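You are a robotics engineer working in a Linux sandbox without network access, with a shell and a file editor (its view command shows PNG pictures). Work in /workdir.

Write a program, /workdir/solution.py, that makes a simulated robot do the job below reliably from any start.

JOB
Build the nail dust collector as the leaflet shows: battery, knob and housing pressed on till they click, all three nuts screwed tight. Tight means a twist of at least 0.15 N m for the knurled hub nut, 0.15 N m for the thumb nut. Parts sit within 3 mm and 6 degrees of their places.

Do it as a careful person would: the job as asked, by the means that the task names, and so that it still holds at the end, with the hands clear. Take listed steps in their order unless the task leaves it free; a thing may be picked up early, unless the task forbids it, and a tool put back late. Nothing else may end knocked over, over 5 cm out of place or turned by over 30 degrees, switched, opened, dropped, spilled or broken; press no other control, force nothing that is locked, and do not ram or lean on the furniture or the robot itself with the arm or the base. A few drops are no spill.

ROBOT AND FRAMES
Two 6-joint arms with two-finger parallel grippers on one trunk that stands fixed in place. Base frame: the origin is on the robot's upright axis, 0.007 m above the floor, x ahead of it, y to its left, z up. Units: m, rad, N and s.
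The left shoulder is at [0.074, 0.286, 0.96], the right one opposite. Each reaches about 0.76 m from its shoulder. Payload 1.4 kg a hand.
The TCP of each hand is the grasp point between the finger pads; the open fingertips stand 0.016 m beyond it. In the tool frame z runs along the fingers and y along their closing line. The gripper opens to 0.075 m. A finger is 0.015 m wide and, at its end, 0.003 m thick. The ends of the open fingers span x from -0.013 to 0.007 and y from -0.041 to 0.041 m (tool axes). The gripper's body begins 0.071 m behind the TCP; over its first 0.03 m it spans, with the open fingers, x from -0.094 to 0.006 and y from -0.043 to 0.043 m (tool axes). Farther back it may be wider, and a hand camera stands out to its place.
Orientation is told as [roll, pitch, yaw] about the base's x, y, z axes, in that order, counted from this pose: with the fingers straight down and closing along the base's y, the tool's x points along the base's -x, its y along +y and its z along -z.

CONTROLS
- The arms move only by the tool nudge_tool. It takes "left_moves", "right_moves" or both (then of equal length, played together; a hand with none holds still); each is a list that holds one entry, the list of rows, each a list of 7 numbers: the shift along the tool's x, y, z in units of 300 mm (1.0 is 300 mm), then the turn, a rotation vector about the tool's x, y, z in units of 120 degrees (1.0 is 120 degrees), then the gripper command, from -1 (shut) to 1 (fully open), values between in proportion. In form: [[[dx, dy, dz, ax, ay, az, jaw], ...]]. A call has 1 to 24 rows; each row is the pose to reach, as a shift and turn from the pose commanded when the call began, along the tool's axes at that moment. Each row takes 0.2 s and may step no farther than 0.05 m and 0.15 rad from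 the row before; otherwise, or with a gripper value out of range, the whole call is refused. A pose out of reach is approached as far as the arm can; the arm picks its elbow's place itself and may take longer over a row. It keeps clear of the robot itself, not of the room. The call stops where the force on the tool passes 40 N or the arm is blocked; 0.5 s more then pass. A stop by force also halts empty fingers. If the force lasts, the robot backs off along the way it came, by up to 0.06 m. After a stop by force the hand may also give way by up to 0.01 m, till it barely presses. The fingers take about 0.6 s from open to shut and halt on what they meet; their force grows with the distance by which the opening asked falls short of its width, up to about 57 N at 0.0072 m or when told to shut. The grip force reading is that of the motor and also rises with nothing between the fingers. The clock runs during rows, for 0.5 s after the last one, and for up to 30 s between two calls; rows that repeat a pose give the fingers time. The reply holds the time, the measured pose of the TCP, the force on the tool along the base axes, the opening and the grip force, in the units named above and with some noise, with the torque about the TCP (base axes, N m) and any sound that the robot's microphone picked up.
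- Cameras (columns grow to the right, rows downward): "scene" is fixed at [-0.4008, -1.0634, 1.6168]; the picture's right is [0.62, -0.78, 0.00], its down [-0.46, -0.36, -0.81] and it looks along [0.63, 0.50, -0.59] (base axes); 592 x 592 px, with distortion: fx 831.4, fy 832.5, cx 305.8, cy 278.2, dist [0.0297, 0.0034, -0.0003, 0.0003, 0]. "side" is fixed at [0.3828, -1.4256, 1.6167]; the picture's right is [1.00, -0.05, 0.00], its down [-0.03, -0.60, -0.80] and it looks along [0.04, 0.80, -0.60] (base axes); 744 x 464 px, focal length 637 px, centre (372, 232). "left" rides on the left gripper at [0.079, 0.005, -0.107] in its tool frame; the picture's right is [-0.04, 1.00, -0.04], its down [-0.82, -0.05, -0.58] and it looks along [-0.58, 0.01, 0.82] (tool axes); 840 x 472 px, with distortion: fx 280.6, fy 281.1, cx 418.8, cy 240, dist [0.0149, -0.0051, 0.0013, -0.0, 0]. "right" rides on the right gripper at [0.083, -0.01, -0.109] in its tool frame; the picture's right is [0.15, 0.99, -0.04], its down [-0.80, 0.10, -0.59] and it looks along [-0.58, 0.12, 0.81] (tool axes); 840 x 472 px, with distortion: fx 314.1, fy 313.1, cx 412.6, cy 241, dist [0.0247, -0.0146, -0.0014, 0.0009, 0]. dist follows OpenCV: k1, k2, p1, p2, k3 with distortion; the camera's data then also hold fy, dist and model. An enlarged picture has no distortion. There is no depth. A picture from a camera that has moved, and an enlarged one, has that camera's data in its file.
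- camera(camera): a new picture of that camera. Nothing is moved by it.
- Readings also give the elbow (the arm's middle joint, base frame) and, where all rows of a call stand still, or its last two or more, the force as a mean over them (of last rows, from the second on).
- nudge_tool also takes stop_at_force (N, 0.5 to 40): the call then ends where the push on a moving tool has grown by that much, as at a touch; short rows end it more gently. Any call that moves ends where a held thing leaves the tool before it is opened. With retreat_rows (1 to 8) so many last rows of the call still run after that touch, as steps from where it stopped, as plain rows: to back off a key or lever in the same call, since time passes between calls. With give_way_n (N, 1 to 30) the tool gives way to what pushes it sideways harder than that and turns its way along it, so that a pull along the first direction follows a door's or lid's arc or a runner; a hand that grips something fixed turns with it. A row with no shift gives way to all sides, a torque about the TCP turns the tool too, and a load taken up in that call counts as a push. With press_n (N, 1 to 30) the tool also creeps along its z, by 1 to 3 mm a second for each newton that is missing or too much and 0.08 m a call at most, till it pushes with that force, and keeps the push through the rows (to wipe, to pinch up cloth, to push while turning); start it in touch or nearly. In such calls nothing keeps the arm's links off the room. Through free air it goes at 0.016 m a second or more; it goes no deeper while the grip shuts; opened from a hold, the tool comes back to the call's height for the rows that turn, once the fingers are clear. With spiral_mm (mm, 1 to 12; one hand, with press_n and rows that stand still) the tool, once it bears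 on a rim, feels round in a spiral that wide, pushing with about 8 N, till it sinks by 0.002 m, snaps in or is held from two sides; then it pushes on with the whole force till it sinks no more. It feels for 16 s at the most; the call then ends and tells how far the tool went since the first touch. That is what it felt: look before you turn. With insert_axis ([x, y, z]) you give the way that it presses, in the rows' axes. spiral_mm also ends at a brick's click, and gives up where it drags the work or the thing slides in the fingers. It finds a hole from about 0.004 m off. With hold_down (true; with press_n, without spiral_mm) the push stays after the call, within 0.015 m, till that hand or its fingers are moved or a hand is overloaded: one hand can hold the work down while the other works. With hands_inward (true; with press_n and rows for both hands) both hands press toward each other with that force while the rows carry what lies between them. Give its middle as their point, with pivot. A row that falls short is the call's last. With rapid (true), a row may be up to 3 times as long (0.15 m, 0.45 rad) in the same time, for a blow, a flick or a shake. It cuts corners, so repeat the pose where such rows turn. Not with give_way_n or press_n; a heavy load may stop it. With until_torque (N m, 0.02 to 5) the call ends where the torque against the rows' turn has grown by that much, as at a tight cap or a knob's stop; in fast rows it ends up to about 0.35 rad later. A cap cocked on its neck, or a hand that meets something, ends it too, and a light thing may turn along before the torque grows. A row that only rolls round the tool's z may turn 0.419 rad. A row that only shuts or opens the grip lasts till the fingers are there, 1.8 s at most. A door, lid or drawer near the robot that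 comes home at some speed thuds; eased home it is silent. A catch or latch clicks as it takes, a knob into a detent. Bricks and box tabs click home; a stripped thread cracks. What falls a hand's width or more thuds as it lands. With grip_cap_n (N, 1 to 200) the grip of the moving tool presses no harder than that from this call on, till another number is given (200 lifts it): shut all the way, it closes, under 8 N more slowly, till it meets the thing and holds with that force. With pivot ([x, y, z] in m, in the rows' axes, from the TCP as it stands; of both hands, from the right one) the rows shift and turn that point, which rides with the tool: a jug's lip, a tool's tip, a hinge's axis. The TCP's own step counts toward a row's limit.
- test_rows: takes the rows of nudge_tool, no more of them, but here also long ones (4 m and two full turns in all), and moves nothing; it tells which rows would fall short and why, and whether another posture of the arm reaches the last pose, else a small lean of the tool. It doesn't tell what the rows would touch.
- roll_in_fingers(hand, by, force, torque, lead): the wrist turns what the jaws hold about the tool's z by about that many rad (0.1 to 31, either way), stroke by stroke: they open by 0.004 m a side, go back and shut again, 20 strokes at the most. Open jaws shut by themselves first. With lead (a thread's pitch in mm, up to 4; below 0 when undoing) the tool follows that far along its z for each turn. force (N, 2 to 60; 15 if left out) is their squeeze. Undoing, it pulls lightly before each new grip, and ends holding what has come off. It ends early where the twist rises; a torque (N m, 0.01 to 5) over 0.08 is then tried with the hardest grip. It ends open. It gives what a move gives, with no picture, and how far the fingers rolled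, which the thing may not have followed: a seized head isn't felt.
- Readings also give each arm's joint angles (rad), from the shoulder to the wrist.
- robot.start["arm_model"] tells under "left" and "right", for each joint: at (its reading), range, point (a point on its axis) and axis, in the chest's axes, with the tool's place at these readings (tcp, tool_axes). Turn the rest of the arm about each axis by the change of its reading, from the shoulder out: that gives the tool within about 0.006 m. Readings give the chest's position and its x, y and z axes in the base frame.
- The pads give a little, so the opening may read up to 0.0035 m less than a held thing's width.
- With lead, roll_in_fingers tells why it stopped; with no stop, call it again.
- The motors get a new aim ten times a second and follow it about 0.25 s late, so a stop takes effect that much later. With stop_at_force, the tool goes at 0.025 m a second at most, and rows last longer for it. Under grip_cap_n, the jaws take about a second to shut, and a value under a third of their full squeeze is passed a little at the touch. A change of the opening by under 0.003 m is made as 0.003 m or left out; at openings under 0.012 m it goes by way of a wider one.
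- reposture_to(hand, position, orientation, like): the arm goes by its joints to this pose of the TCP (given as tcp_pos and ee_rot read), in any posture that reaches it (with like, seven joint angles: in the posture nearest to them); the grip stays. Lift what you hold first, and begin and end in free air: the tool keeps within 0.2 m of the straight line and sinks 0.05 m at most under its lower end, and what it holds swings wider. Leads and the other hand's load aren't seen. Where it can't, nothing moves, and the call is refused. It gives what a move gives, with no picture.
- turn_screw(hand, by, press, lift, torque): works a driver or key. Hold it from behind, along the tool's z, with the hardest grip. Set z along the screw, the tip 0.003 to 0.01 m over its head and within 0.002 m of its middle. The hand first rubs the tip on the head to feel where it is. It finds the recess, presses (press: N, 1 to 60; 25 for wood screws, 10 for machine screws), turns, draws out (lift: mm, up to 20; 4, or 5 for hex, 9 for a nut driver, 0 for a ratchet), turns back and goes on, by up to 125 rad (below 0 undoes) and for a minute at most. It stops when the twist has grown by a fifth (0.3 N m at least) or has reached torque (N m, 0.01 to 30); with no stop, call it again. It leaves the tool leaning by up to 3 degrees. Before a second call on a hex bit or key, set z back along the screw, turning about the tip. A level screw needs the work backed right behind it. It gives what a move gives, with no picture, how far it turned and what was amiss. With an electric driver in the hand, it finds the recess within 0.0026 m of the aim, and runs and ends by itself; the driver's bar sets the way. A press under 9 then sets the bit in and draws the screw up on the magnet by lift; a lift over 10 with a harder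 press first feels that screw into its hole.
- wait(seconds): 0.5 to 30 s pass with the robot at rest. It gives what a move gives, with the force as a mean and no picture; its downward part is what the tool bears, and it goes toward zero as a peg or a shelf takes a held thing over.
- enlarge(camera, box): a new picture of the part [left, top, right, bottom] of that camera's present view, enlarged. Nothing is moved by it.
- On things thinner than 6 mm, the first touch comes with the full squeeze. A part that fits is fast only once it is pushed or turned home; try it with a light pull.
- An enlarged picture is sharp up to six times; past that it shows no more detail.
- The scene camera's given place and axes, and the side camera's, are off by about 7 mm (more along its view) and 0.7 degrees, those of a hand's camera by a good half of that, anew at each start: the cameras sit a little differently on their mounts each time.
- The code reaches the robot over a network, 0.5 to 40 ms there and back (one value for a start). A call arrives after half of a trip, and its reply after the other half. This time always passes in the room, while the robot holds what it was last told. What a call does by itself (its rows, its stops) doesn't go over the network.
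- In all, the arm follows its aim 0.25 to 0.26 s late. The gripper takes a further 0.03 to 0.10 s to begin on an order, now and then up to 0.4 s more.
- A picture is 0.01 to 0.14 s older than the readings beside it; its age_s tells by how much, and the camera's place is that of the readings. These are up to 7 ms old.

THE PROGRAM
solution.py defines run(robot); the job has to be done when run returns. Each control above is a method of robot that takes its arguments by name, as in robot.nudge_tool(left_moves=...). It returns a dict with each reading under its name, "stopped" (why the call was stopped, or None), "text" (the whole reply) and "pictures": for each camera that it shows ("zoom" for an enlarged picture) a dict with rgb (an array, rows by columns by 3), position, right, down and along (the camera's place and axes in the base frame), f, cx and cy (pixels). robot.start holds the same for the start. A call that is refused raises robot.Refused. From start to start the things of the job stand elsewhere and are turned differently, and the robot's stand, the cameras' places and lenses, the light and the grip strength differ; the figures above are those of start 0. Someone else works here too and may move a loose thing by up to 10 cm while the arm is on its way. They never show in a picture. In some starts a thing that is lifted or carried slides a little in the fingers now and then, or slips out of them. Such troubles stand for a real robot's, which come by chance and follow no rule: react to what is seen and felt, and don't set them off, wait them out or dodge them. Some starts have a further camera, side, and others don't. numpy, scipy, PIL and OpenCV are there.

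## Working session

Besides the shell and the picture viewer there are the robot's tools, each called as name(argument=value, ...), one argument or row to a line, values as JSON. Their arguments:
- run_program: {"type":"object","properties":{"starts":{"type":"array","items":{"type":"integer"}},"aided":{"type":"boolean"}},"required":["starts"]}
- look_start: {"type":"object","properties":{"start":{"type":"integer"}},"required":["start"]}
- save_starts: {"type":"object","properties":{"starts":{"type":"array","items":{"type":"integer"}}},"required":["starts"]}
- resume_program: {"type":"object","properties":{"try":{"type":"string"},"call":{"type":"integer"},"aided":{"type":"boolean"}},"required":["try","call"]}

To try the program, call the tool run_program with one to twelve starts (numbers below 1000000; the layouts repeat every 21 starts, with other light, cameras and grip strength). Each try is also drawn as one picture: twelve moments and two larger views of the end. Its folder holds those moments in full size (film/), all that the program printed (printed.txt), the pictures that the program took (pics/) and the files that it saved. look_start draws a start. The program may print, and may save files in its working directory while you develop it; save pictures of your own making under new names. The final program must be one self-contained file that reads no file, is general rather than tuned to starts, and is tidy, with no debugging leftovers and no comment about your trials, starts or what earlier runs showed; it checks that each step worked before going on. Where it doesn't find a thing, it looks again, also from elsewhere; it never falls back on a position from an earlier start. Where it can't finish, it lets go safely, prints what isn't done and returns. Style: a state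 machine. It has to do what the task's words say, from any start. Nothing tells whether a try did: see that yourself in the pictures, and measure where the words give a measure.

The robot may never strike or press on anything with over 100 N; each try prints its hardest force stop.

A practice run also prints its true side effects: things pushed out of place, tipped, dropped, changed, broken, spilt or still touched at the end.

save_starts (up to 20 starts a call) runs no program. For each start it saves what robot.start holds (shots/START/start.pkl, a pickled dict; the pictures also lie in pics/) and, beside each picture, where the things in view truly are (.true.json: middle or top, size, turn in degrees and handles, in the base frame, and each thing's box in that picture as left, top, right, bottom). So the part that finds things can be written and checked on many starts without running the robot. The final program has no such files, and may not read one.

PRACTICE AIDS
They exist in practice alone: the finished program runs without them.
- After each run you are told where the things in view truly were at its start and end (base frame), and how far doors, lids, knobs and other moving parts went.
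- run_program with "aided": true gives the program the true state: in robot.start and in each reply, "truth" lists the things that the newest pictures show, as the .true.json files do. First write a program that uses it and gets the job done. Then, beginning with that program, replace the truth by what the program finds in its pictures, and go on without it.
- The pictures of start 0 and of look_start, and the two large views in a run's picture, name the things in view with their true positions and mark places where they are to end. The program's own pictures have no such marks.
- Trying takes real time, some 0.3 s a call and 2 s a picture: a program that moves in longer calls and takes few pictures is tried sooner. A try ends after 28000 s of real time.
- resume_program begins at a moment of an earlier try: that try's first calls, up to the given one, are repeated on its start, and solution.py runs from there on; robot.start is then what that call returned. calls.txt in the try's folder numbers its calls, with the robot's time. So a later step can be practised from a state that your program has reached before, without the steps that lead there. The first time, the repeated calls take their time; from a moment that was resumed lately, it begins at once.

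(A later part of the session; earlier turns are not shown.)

```bash
cd /workdir && ls && wc -l src/*.py && cat src/70_hands.py
```

```text
__pycache__
b
dr
exp
lg
pics
runs
shots
sm
solution.py
src
src_v1
src_v2
start0
tools
ts
   120 src/00_geometry.py
    43 src/10_arm.py
   159 src/20_shape.py
    27 src/22_hand.py
   117 src/25_parts.py
   224 src/30_vision.py
   102 src/40_belief.py
   131 src/45_motion.py
   148 src/50_kit.py
   171 src/55_world.py
   164 src/57_scout.py
   294 src/60_plan.py
   233 src/70_hands.py
   255 src/80_job.py
  2188 total


# ---------------------------------------------------------------- what the hands can do

# Where a hand looks over the table from: swing inwards (degrees), reach and height (m), and tilt (degrees).
PARKED = {"right": (-30, 0.18, 0.08, 15), "left": (8, 0.18, 0.08, 15)}
LOOKOUTS = [{"right": (10, 0.26, 0.1, 15), "left": (45, 0.3, 0.1, 15)},
            {"right": (-10, 0.22, 0.06, 0), "left": (40, 0.26, 0.06, 0)},
            {"right": (-25, 0.28, 0.1, 15), "left": (15, 0.28, 0.1, 15)},
            {"left": PARKED["left"], "right": (40, 0.3, 0.06, 0)},
            {"left": PARKED["left"], "right": (15, 0.44, 0.06, 10)},
            PARKED]


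class Hands:
    TOUCH, FIRM, TIGHT = 6.0, 31.0, 0.25
    SOFT_SQUEEZE = 2.2 * MM

    def __init__(self, world, scout, planner):
        self.world, self.scout, self.planner = world, scout, planner

    def travel(self, arm, T, opening=None):
        aims = arm.aims_for(self.planner.path(arm, T, opening or arm.width))
        arm.move(aims + aims[-1:] * 2, opening)

    def stand(self, arm, stance):
        swing, reach, height, tilt = stance
        swing *= arm.sign * DEG
        T = pose(arm.base + rot_z(swing) @ (reach, 0, height), hand_axes(swing, tilt * DEG))
        if not arm.load and norm(gap(T, arm.T)[:3]) > 0.03:
            self.travel(arm, T, FULL_OPENING)

    def spread_out(self, stances):
        for side, stance in stances.items():
            self.stand(getattr(self.world, side), stance)

    def make_way(self, arm):
        self.spread_out({side: stance for side, stance in PARKED.items() if side != arm.side})

    def circle(self, arm, thing):
        """Looks at a thing from three sides, which tells much about the arm and the size of the kit."""
        self.make_way(arm)
        ahead, reach = heading(thing.middle - arm.base), min(0.42, distance_from(arm, thing.middle) - 0.08)
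        for height, turn in ((0.16, -0.7), (0.11, 0.7), (0.12, 0.0)):
            place = arm.base + rot_z(ahead) @ (reach, 0, thing.middle[2] + height - arm.base[2])
            self.travel(arm, pose(place, hand_axes(ahead + turn, 0.3)))
            self.world.find_fingers(arm)
            self.world.look(arm.camera, thing)

    def watch(self, arm, thing, landmarks=()):
        """Sees where a thing and at least one of the landmarks are."""
        world, camera = self.world, arm.camera
        if landmarks:
            world.chassis.loosen(spread((0.3, 0.3, 0), (0, 0, 0.15)))
        for doubt, margin in ((1, 0.04 if landmarks else 0.02), (3, 0.07)):
            view = world.snap(camera, thing.corners(), margin)
            adrift = bool(landmarks) and not any([world.sight(camera, view, mark) for mark in landmarks])
            seen = world.sight_load(arm, view, doubt) if arm.load is thing else world.sight(camera, view, thing)
            if seen and not adrift and (arm.load is not thing or self.pinched(arm)):
                return
            arm.doubt(2)
            if not seen and arm.load is not thing:
                thing.loosen(spread(5, 6))
            if adrift:
                world.chassis.loosen(spread((15, 15, 0), (0, 0, 6)))
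        world.lose(world.chassis if adrift else thing)

    @staticmethod
    def pinched(arm):
        thing = arm.load
        return thing.shape.distance(apply(inv(thing.local), [PINCH, *(TIPS + PINCH)]) / thing.scale).min() < 1 * MM

    def inspect(self, arm, thing, afresh):
        """Sees how a loose thing lies."""
        thing.loosen(spread((3, 3, 1), (0.5, 0.5, 2)))
        if afresh and thing.kind.small or not self.world.look(arm.camera, thing):
            if not self.scout.examine(arm.camera, thing, thing.middle, 0.015 + 0.4 * thing.shape.extent, 0.35):
                self.scout.mistaken.append((thing.kind, thing.middle))
                self.world.lose(thing)

    @staticmethod
    def depth(thing, hand):
        """How far the fingertips are below a thing's top."""
        return max(0.0, thing.corners()[:, 2].max() - apply(hand, TIPS + PINCH)[:, 2].min())

    def hover(self, move, height):
        return raised(move.hand, self.depth(move.thing, move.hand) + height)

    def grasp(self, move):
        """Takes a thing from just above it, lifts it and sees how it sits between the fingers."""
        arm, thing, planned = move.arm, move.thing, move.thing.middle

        def hand(above=0.0):
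            return shifted(move.hand, thing.middle - planned + UP * above)

        arm.go(hand(3 * MM))
        for _ in range(3):
            self.watch(arm, thing)
            miss = norm(gap(hand(), arm.T)[:2])
            arm.go(hand())
            if miss < 2.5 * MM:
                break
        arm.jaws(move.width - self.SOFT_SQUEEZE if thing.kind is DAMPER else 0.0)
        if arm.width < 0.4 * MM or abs(arm.width - move.width) > 6 * MM:
            raise Setback(f"the fingers missed the {thing.name}")
        thing.local = inv(thing.parent.T) @ shifted(move.source, thing.middle - planned)
        thing.attach(arm)
        arm.load = thing
        thing.loosen(spread((0.5, 4, 0.3), (4, 1, 4)), PINCH)
        thing.pin(inv(move.hand) @ move.source, spread((1e3, 0.5, 1e3), (1.5, 1e3, 1.5)))
        arm.rise(0.06 if thing.kind is CHASSIS else 0.03)
        thing.loosen(spread(0.3, (0.3, 2, 0.3)), PINCH)
        if not self.world.look(arm.camera, thing):
            self.watch(arm, thing)

    def carry(self, arm, T):
        self.travel(arm, T @ inv(arm.load.local))

    @staticmethod
    def check_turn(thing, goal):
        if norm(gap(goal, thing.T)[3:]) > 9 * DEG:
            raise Setback(f"the {thing.name} has turned between the fingers")

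    def touch_down(self, arm, goal):
        self.watch(arm, arm.load)
        self.check_turn(arm.load, goal)
        arm.go(raised(goal, 3 * MM) @ inv(arm.load.local))
        touch = max(self.TOUCH - 1, min(arm.force[2], self.TOUCH) + 3)
        for _ in range(20):
            if arm.force[2] > touch:
                return
            arm.rise(-3 * MM)
        raise Setback(f"nothing bears the {arm.load.name}")

    def align(self, arm, seat, aside):
        """Brings the held thing just over the mouth of its seat."""
        thing, above = arm.load, seat.mouth + 2.5 * MM
        for slack in np.linspace(0.9, 1.8, 8) * MM * (2 if seat.fixing == RAM else 1):
            if arm.force[2] > self.TOUCH:
                arm.relax(3 * MM)
                above += 2 * MM
            self.watch(arm, thing, seat.landmarks)
            goal = shifted(seat.nearest(thing.T, above), aside)
            self.check_turn(thing, goal)
            miss = gap(goal, thing.T)
            if norm(miss[:2]) < slack and abs(miss[2]) < 2 * MM and norm(miss[3:]) * max(0.05, thing.shape.extent) < slack:
                return
            far = norm(miss[:2]) + norm(miss[3:]) * thing.shape.extent > 8 * MM
            arm.go(raised(goal, 8 * MM * far) @ inv(thing.local), 1.0 if norm(miss[:3]) > 3 * MM else 0.7)
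        raise Setback(f"the {thing.name} could not be lined up")

    def sink(self, arm, seat, step, steer, aside=0.0):
        """Moves the held thing down into its seat by a step, and somewhat towards its middle."""
        thing, most = arm.load, spread(1.5, 1.5)
        goal = shifted(seat.nearest(thing.T, seat.misfit(thing)[1]), aside)
        hand = nudged(thing.T, np.clip(gap(goal, thing.T) * steer, -most, most)) @ inv(thing.local)
        arm.go(raised(hand, -step), pace=0.003)
        self.watch(arm, thing, seat.landmarks)

    def jiggle(self, arm, seat, turn):
        """Frees a held thing that has caught on an edge on its way down."""
        ways = [rot_z(turn + k * math.pi / 2)[:, 0] for k in (0, 2, 1, 3) for _ in range(2)]
        arm.move([shifted(arm.reading, 2.5 * MM * way - 1.5 * MM * UP) for way in [*ways, np.zeros(3)]])
        self.watch(arm, arm.load, seat.landmarks)

    def lower(self, arm, seat):
        """Slides the held thing into its seat as far as it goes easily. A damper, being squeezed oval, is only started."""
        thing, touches, touching, aside, rim = arm.load, 0, False, 0.0, seat.mouth - 2.3 * MM
        bottom = rim if thing.kind is DAMPER else 1 * MM
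        enough = max(bottom, rim if seat.fixing in (CLICK, THREAD) else 3.5 * MM)
        self.align(arm, seat, aside)
        for _ in range(24):
            above, grip = seat.misfit(thing)[1], thing.seen_from(arm.camera)
            touches += touching
            if above < bottom or touches > 5 or touching and above < enough:
                break
            if touching and above > rim:
                aside = rot_z(touches * 2.1)[:, 0] * MM * (touches > 1)
                arm.relax(3 * MM)
                self.align(arm, seat, aside)
            elif touching:
                self.jiggle(arm, seat, touches)
            else:
                careful = seat.fixing != RAM and (above > rim or seat.fixing)
                self.sink(arm, seat, min(3 * MM if careful else 6 * MM, above - bottom + 1.2 * MM), 0.6, aside)
            slid = np.any(np.abs(gap(thing.seen_from(arm.camera), grip)) > spread(0.8, 3))
            touching = arm.force[2] > self.TOUCH or slid
        if seat.misfit(thing)[1] > enough:
            raise Setback(f"the {thing.name} did not go into its seat")

    def press(self, arm, seat):
        for _ in range(18):
            if arm.clicked or arm.force[2] > self.FIRM:
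                break
            self.sink(arm, seat, 2.5 * MM, np.repeat([0.0, 0.6 * (seat.fixing == CLICK)], 3))
        arm.relax()
        if not arm.clicked:
            raise Setback(f"no click was heard under the {arm.load.name}")

    def let_go(self, arm, bearer):
        thing = arm.load
        if arm.force[2] > 4:
            arm.relax()
        arm.jaws(arm.width + RELEASE_GAP + 1 * MM)
        thing.attach(bearer)
        arm.load = None
        thing.loosen(spread((2, 2, 4), 3))
        arm.rise(self.depth(thing, arm.T) + 0.012, 0.008)
        arm.move([arm.aim])

    def twist(self, arm, seat, holds):
        """Gives a nut one stroke. Tells how far the hand turned, and whether the twist stopped it."""
        nut, opening = seat.thing, arm.opening
        for _ in range(4):
            nut.loosen(spread((0, 0, 0.7), 0))
            self.watch(arm, nut, seat.landmarks)
            hands = seat.pose(seat.misfit(nut)[1]) @ holds
            miss = norm(gap(hands[0], arm.T)[:2])
            arm.go(hands[0])
            if miss < 2 * MM:
                break
        aims = arm.aims_for(inverse(arm.base, hands))
        arm.jaws(0.0)
        if abs(arm.width - nut.kind.grips[0][1] * nut.scale) > 4 * MM:
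            raise Setback(f"the fingers missed the {nut.name}")
        stopped = arm.play([raised(aim, -1.5 * MM) for aim in aims[1:]], until_torque=self.TIGHT)
        arm.jaws(opening)
        if stopped:
            arm.aim = arm.reading
        reached = int(np.argmin([norm(gap(aim, arm.reading)[3:]) for aim in aims]))
        arm.move([raised(aim, 2 * MM) for aim in aims[reached::-1] + aims[:1]])
        self.world.chassis.loosen(spread((1, 1, 0), (0, 0, 3 if stopped else 0.5)))
        return reached * norm(gap(holds[0], holds[1])[3:]), bool(stopped)
```

```bash
cd /workdir && cat src/80_job.py src/55_world.py
```

```text
# ---------------------------------------------------------------- the job as a state machine

State = enum.Enum("State", "SURVEY SEARCH CHOOSE APPROACH GRASP CARRY SET_DOWN INSERT PRESS RELEASE CHECK SCREW RECOVER FINISH END")


class Job:
    """Each state is the method of that name. It gives the next state, or raises a Setback."""
    MOST_SETBACKS, MOST_MOVES = 9, 18

    def __init__(self, robot):
        self.world = world = World(robot)
        self.scout, self.planner = Scout(world), Planner(world)
        self.hands = Hands(world, self.scout, self.planner)
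        self.seats = leaflet_steps(*(world.all(kind)[0] for kind in (CHASSIS, MOTOR, IMPELLER, HOUSING, GRILLE)))
        self.arm, self.errand, self.move, self.trouble = world.right, None, NO_MOVE, None
        self.berth, self.berthed, self.fumbles, self.picked = None, False, 0, NO_MOVE
        self.setbacks, self.moves = collections.Counter(), collections.Counter()

    def run(self):
        state = State.SURVEY
        while state is not State.END:
            try:
                state = getattr(self, state.name.lower())()
            except Exception as trouble:
                print(f"{state.name}: {trouble}")
                self.trouble = trouble
                self.setbacks[self.seat] += 1
                patient = self.setbacks[self.seat] < self.MOST_SETBACKS
                state = State.END if state is State.FINISH else State.RECOVER if patient else State.FINISH
        undone = [f"{seat.kind.name} {seat.fixing or 'put in place'}" for seat in self.seats if not seat.done]
        print("Not done: " + "; ".join(undone) + "." if undone else "The dust collector is built.")

    @property
    def seat(self):
        return next((seat for seat in self.seats if not seat.done), None)

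    @property
    def missing(self):
        return [thing for thing in self.world.things if not thing.known and thing.kind is not LEAFLET]

    def scan(self):
        return self.scout.scan([arm.camera for arm in self.world.arms] + self.world.fixed)

    def look_about(self):
        for stances in LOOKOUTS:
            if self.missing:
                self.hands.spread_out(stances)
                self.scan()

    def survey(self):
        """Finds the parts and the boards."""
        world, hands = self.world, self.hands
        hands.spread_out(PARKED)
        for arm in world.arms:
            world.find_fingers(arm)
        self.scan()
        if not world.chassis.known:
            self.look_about()
        if not world.chassis.known:
            raise Setback("the chassis was not found")
        hands.circle(self.planner.fitter(), world.chassis)
        self.look_about()
        hands.spread_out(PARKED)
        self.scout.map_table(self.scan())
        for thing in [world.chassis, *world.loose()]:
            world.rest(thing)
        return State.CHOOSE

    def search(self):
        """Finds again what was moved or dropped."""
        self.scan()
        self.look_about()
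        if self.missing:
            self.scout.mistaken.clear()
        return State.CHOOSE

    def choose(self):
        """Decides what is to be moved next."""
        world, planner, seat = self.world, self.planner, self.seat
        if seat is None or self.moves[seat] > self.MOST_MOVES:
            return State.FINISH
        if not world.chassis.known:
            raise Setback("the chassis was not found")
        if seat.thing:
            return State.SCREW
        if not self.berthed and self.berth is None:
            self.berth = planner.berth()
            self.berthed = self.berth is None
        for self.errand in self.errands():
            self.move = self.errand()
            if self.move.arm:
                self.moves[seat] += 1
                return State.CARRY if self.move.arm.load else State.APPROACH
        raise Setback(f"no {seat.kind.name} is in sight and in reach")

    def errands(self):
        """Planners of the moves that would help now, the most urgent first."""
        world, planner, seat, held = self.world, self.planner, self.seat, self.arm.load

        def aside(thing):
            own = next(other for other in self.seats if other.kind is thing.kind and not other.done)
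            return lambda: planner.relay(thing, own)

        def berthing():
            return planner.direct(world.chassis, self.berth[None])

        if held is world.chassis:
            yield berthing
        elif held:
            due = held.kind is seat.kind and self.berthed and self.fumbles < 2
            yield (lambda: planner.bring(held, seat)) if due else aside(held)
        if held:
            yield lambda: self.picked
        if not self.berthed:
            planner.reserved = [world.chassis.body(self.berth)]
            yield from [aside(thing) for thing in planner.in_the_way(CHASSIS)] or [berthing]
            self.berthed = True
        planner.reserved = [world.all(HOUSING)[0].body(raised(other.pose(), 0.015)) for other in self.seats
                            if other.kind is HOUSING and not other.done]
        if seat.kind is HOUSING and self.moves[seat] < 4:
            yield from map(aside, planner.in_the_way(HOUSING))
        wanted = sorted((thing for thing in world.loose() if thing.kind is seat.kind),
                        key=lambda thing: norm(thing.middle - seat.pose()[:3, 3]))
        for thing in wanted:
            yield functools.partial(planner.bring, thing, seat)
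        for thing in wanted:
            yield from map(aside, planner.hindering(thing, seat))

    def replan(self):
        self.move = self.errand()
        if not self.move.arm:
            raise Setback("no way to go on with this part")

    def approach(self):
        """Comes down over the part in stages, and plans the grip anew from each closer look."""
        thing = self.move.thing
        for stage in range(5):
            self.arm, hover = self.move.arm, self.hands.hover(self.move, 0.02 if stage else 0.06)
            miss = gap(hover, self.arm.T)
            if stage > 1 and norm(miss[:2]) < 5 * MM and norm(miss[3:]) < 8 * DEG:
                return State.GRASP
            self.hands.make_way(self.arm)
            self.hands.travel(self.arm, hover, min(FULL_OPENING, self.move.width + PICK_GAP))
            if stage < 4:
                self.hands.inspect(self.arm, thing, afresh=stage == 0)
                if thing.kind is self.seat.kind and self.seat.fixing in (None, THREAD) and self.seat.holds(thing):
                    return State.CHECK
                self.replan()
        return State.GRASP

    def grasp(self):
        self.fumbles, self.picked = 0, self.move._replace(goal=raised(self.move.source, 3 * MM), seat=None)
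        self.hands.grasp(self.move)
        self.replan()
        return State.CARRY

    def carry(self):
        seat = self.move.seat
        self.hands.carry(self.arm, raised(self.move.goal, seat.mouth + 0.018 if seat else 0.018))
        return State.INSERT if seat else State.SET_DOWN

    def set_down(self):
        thing = self.arm.load
        self.hands.touch_down(self.arm, self.move.goal)
        self.hands.let_go(self.arm, self.world.table)
        self.berthed |= thing is self.world.chassis
        self.hands.inspect(self.arm, thing, afresh=lean(thing.T) > 8 * DEG)
        self.world.rest(thing)
        return State.CHOOSE

    def insert(self):
        self.arm.clicked = False
        self.hands.lower(self.arm, self.seat)
        return State.PRESS if self.seat.fixing in (CLICK, RAM) else State.RELEASE

    def press(self):
        seat = self.seat
        self.hands.press(self.arm, seat)
        seat.done = seat.fixing == RAM
        return State.CHOOSE if seat.done else State.RELEASE

    def release(self):
        """Lets go of a part in its seat, and sees where it has come to rest."""
        seat, thing = self.seat, self.arm.load
        self.hands.let_go(self.arm, seat.host)
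        if thing.kind is DAMPER:
            thing.put(seat.host, seat.nearest(thing.T), spread((1, 1, 4), 2))
        self.hands.watch(self.arm, thing, seat.landmarks)
        return State.CHECK

    def check(self):
        seat, thing = self.seat, self.move.thing
        if not seat.holds(thing):
            raise Setback(f"the {thing.name} does not sit in its place")
        thing.attach(seat.host)
        thing.pin(inv(seat.host.T) @ seat.nearest(thing.T), spread((0.3, 0.3, 1e3 if seat.fixing == THREAD else 1), 0.4))
        thing.seat, seat.thing, seat.done = seat, thing, seat.fixing != THREAD
        if thing.kind is HOUSING and self.arm.clicked:
            self.seat.done = True
        return State.CHOOSE

    def screw(self):
        """Turns the nut stroke by stroke, till it is down and a new grip cannot turn it further."""
        seat, nut = self.seat, self.seat.thing
        self.arm, holds = self.planner.stroke(seat)
        self.hands.make_way(self.arm)
        self.hands.travel(self.arm, seat.pose(seat.mouth + 0.015) @ holds[0], nut.kind.grips[0][1] + 0.012)
        turns, stops = 0.0, 0
        while turns < 16 and stops < 6:
            angle, stopped = self.hands.twist(self.arm, seat, holds)
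            turns, stops = turns + angle / (2 * math.pi), (stops + 1) * stopped
            if stops > 1 and angle < 40 * DEG and seat.misfit(nut)[1] < 2 * MM:
                seat.done = True
                self.arm.rise(0.03)
                return State.CHOOSE
        raise Setback(f"the {nut.name} does not come tight")

    def recover(self):
        """Gets the hand clear, and notes whether it still holds its part."""
        arm = self.arm
        reply = self.world.robot.wait(seconds=0.5)
        for each in self.world.arms:
            each.read(reply)
        if arm.load:
            self.fumbles += 1
            unseen = arm.load.kind is DAMPER and not arm.load.known
            arm.load.known = not (unseen or arm.width < 0.4 * MM or "left the tool" in str(self.trouble))
            if not arm.load.known:
                arm.load.attach(self.world.table)
                arm.load = None
        arm.relax()
        if not arm.load:
            arm.jaws(max(arm.opening, arm.width + RELEASE_GAP))
        height = min(arm.T[2, 3] + (0.035 if arm.load else 0.07), self.world.table.T[2, 3] + 0.2)
        arm.move(arm.aims_for([lifted(arm, arm.true_q, height)]), pace=0.008)
        arm.aim = arm.reading
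        return State.SURVEY if not self.world.boards else State.SEARCH if self.missing else State.CHOOSE

    def finish(self):
        """Puts back what is still held, and takes the hands away."""
        if self.arm.load:
            self.move = self.picked
            self.arm.rise(0.03)
            self.carry()
            self.hands.touch_down(self.arm, self.move.goal)
            self.hands.let_go(self.arm, self.world.table)
        self.arm.jaws(self.arm.width + RELEASE_GAP)
        self.hands.spread_out(PARKED)
        return State.END


def run(robot):
    Job(robot).run()


# ---------------------------------------------------------------- the robot and the table

class World:
    FIT_ERROR = spread((0.12, 0.12, 0.5), 0.25)

    def __init__(self, robot):
        self.robot, self.belief = robot, Belief()
        self.left, self.right = self.arms = [Arm(robot, self.belief, side) for side in ("left", "right")]
        self.fixed = [Camera(self.belief, name, robot.start["pictures"][name])
                      for name in ("scene", "side") if name in robot.start["pictures"]]
        self.table = Frame(self.belief, None, pose((0, 0, self.right.base[2] - 0.22)), spread((0, 0, 15), 0))
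        self.things = [Thing(self.belief, kind) for kind in KIT for _ in range(kind.count)]
        self.chassis, self.boards = self.all(CHASSIS)[0], []

    def all(self, kind):
        return [thing for thing in self.things if thing.kind is kind]

    def loose(self):
        """The parts that lie about."""
        return [thing for thing in self.things if thing.known and not thing.seat and thing.kind not in (CHASSIS, LEAFLET)]

    def bodies(self, but=()):
        """What is known to stand on the table."""
        things = [thing for thing in self.things if (self.chassis if thing.seat else thing).known]
        return [thing.body() for thing in things + self.boards if thing not in but]

    def lose(self, thing):
        """Gives a thing up for lost. The chassis will be sought with all that is built on it."""
        thing.known = bool(thing.seat)
        if thing is self.chassis:
            whole = Shape(0)
            for part in [thing] + [part for part in self.things if part.seat]:
                T = part.seen_from(thing)
                whole.add(part.kind.shape, pose(T[:3, 3] / (thing.scale * MM), T[:3, :3]))
            thing.shape = whole.done()
        raise Setback(f"the {thing.name} is not where it was expected")

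    def cast(self, eye, points, but=()):
        """Where rays from the eye first meet a known thing on their way to the points."""
        share = np.ones(len(points))
        for shape, scale, T in self.bodies(but):
            share = np.minimum(share, shape.hits(apply(inv(T), eye) / scale, apply(inv(T), points) / scale).min(0))
        return eye + (points - eye) * share[:, None]

    def ground(self, points, but=()):
        """The heights of what lies under the points."""
        points = points * (1, 1, 0) + UP * self.table.T[2, 3]
        return self.cast(points.mean(0) + 20 * UP, points, but)[:, 2]

    def rest(self, thing):
        """Takes it that a thing lies on what is under it."""
        if thing.kind.flip is not None and thing.T[2, 2] < 0:
            thing.local = thing.local @ pose(thing.kind.flip[:3, 3] * thing.scale, thing.kind.flip[:3, :3])
        thing.attach(self.table)
        T, corners = thing.local, thing.corners()
        around = np.vstack([thing.middle, corners + unit((corners - thing.middle) * (1, 1, 0)) * 8 * MM])
        under = self.ground(around, [thing]) if self.boards else self.table.T[2, 3] + np.array([0, Board.THICKNESS])
        uneven = np.ptp(under) / MM
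        level = pose(T[:3, 3] + UP * (np.median(under) - corners[:, 2].min()), rot_exp(np.cross(T[:3, 2], UP)) @ T[:3, :3])
        sway = 1e3 if lean(T) > 12 * DEG else 0.3 + uneven / 4
        thing.pin(level, spread((1e4, 1e4, 1 + 0.6 * uneven), (sway, sway, 1e3)))

    def occluders(self, camera, but=()):
        hands = [(hand_shape(round(arm.width / MM), arm.camera is not camera), 1.0, arm.T) for arm in self.arms]
        back = inv(camera.T)
        return [(shape, scale, back @ T) for shape, scale, T in self.bodies(but) + hands]

    def snap(self, camera, points, margin):
        """An enlarged picture of the points with a margin (m) round them, or None if they are out of view."""
        points, whole = apply(inv(camera.T), points), camera.whole
        points = points[points[:, 2] > 0.03]
        if not len(points):
            return None
        uv, pad = whole.project(points), whole.f * margin / points[:, 2:]
        low, high = np.maximum((uv - pad).min(0), 0), np.minimum((uv + pad).max(0), whole.size)
        if np.any(high - low < 4):
            return None
        half = whole.size * min(1.0, max(np.max((high - low) / whole.size), 1 / 6)) / 2
        middle = np.clip((low + high) / 2, half, whole.size - half)
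        return self.picture(camera, [*(middle - half), *(middle + half)])

    def picture(self, camera, box=None):
        box = np.rint(box or [0, 0, *camera.whole.size]).astype(int).tolist()
        picture = self.robot.enlarge(camera=camera.name, box=box)["pictures"]["zoom"]
        if camera.parent:
            camera.parent.note(camera_pose(picture) @ inv(camera.given))
        return View(picture)

    def expect(self, camera, frame):
        """A frame's believed pose in a camera's frame, how that hangs on the state, and its covariance."""
        expected, H = frame.seen_from(camera), frame.jacobian_from(camera)
        if frame.scaled:
            H[:3, self.belief.states[0]] -= expected[:3, 3]
        return expected, H, H @ self.belief.P @ H.T + np.diag(spread(0.5, 0.4) ** 2)

    def accept(self, camera, frame, fit):
        _, H, _ = self.expect(camera, frame)
        before, ray = self.belief.scale, unit(fit.T[:3, 3])
        axes = twice(rot_exp(np.cross(UP, ray)))
        error = self.FIT_ERROR * np.repeat([max(1.0, norm(fit.T[:3, 3]) / 0.2), 1.0], 3)
        soften = np.linalg.inv(np.eye(6) + fit.information @ axes @ np.diag(error ** 2) @ axes.T)

        def residual():
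            size = self.belief.scale / before if frame.scaled else 1.0
            return gap(pose(fit.T[:3, 3] * size, fit.T[:3, :3]), frame.seen_from(camera))

        self.belief.update(H, soften @ fit.information, residual, soften @ fit.pull)

    @staticmethod
    def match(view, shape, scale, expected, covariance, others):
        """The best fit of a shape near where it is expected."""
        middle = apply(expected, shape.middle * scale)
        L, across = lever(middle - expected[:3, 3]), np.eye(3) - np.outer(unit(middle), unit(middle))
        radius = 3 * math.sqrt(np.linalg.eigvalsh(across @ (L @ covariance @ L.T)[:3, :3] @ across)[-1])
        fits = [Fit(view, shape, scale, expected, expected, covariance, others,
                    min(30.0, max(8.0, min(radius, 3 * MM) * view.f / middle[2])))]
        if fits[0].score < 0.8 or radius > 4 * MM:
            telling = np.eye(3) - np.outer(expected[:3, 2], expected[:3, 2]) * (shape.extent < 0.02)
            variances, axes = np.linalg.eigh(telling @ covariance[3:, 3:] @ telling)
            step = max(4 * DEG, 2.5 * MM / shape.extent)
            count = min(4, int(2.5 * math.sqrt(variances[-1]) / step + 0.5))
            poses = [pose(middle, rot_exp(axes[:, -1] * k * step)) @ shifted(expected, -middle) for k in range(-count, count + 1)]
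            fits += [Fit(view, shape, scale, start, expected, covariance, others, reach)
                     for _, start, reach in search(view, shape, scale, poses, radius + 3 * MM, others, 2)]
        for fit in fits:
            d = gap(fit.T, expected)
            fit.surprise = d @ np.linalg.solve(covariance, d)
        return max(fits, key=lambda fit: fit.score - 0.002 * fit.surprise)

    def sight(self, camera, view, thing, least=0.0):
        """Learns from a view where a thing is, if it shows it there with at least this score."""
        expected, _, covariance = self.expect(camera, thing)
        if not view or apply(expected, thing.shape.middle)[2] < 0.03:
            return False
        fit = self.match(view, thing.shape, thing.scale, expected, covariance, self.occluders(camera, [thing]))
        thing.fit = fit
        if fit.score < max(least, thing.kind.least_score) or (fit.share < 0.12 and fit.count < 60) or fit.surprise > 60:
            return False
        self.accept(camera, thing, fit)
        thing.score = fit.score
        return True

    def sight_load(self, arm, view, slip):
        """Sees that the held thing is there. Its pose is changed only if it plainly has slid between the fingers."""
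        thing, camera, certain = arm.load, arm.camera, self.belief.P.copy()
        T = thing.seen_from(camera)
        still = Fit(view, thing.shape, thing.scale, T, T, np.diag(spread(0.03, 0.03) ** 2), self.occluders(camera, [thing]), 4)
        thing.still = still
        if still.score > 0.9 * thing.score:
            return True
        thing.loosen(slip * spread((2, 0.15, 2), (0.4, 7, 0.4)), PINCH)
        if self.sight(camera, view, thing, still.score + 0.1):
            return True
        self.belief.P = certain
        return still.score > 0.6 * thing.score

    def look(self, camera, thing):
        return self.sight(camera, self.snap(camera, thing.corners(), 0.02), thing)

    def find_fingers(self, arm):
        """Learns how a hand's camera sits from where it sees the fingers."""
        shape = hand_shape(round(arm.width / MM, 1), body=False, fine=True)
        view = self.snap(arm.camera, apply(arm.T, shape.corners[shape.corners[:, 2] > -0.02]), 0.02)
        expected, _, covariance = self.expect(arm.camera, arm)
        fit = self.match(view, shape, 1.0, expected, covariance, [])
        arm.fit = fit
        if fit.score > 0.5:
            self.accept(arm.camera, arm, fit)
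        return fit.score > 0.5
```

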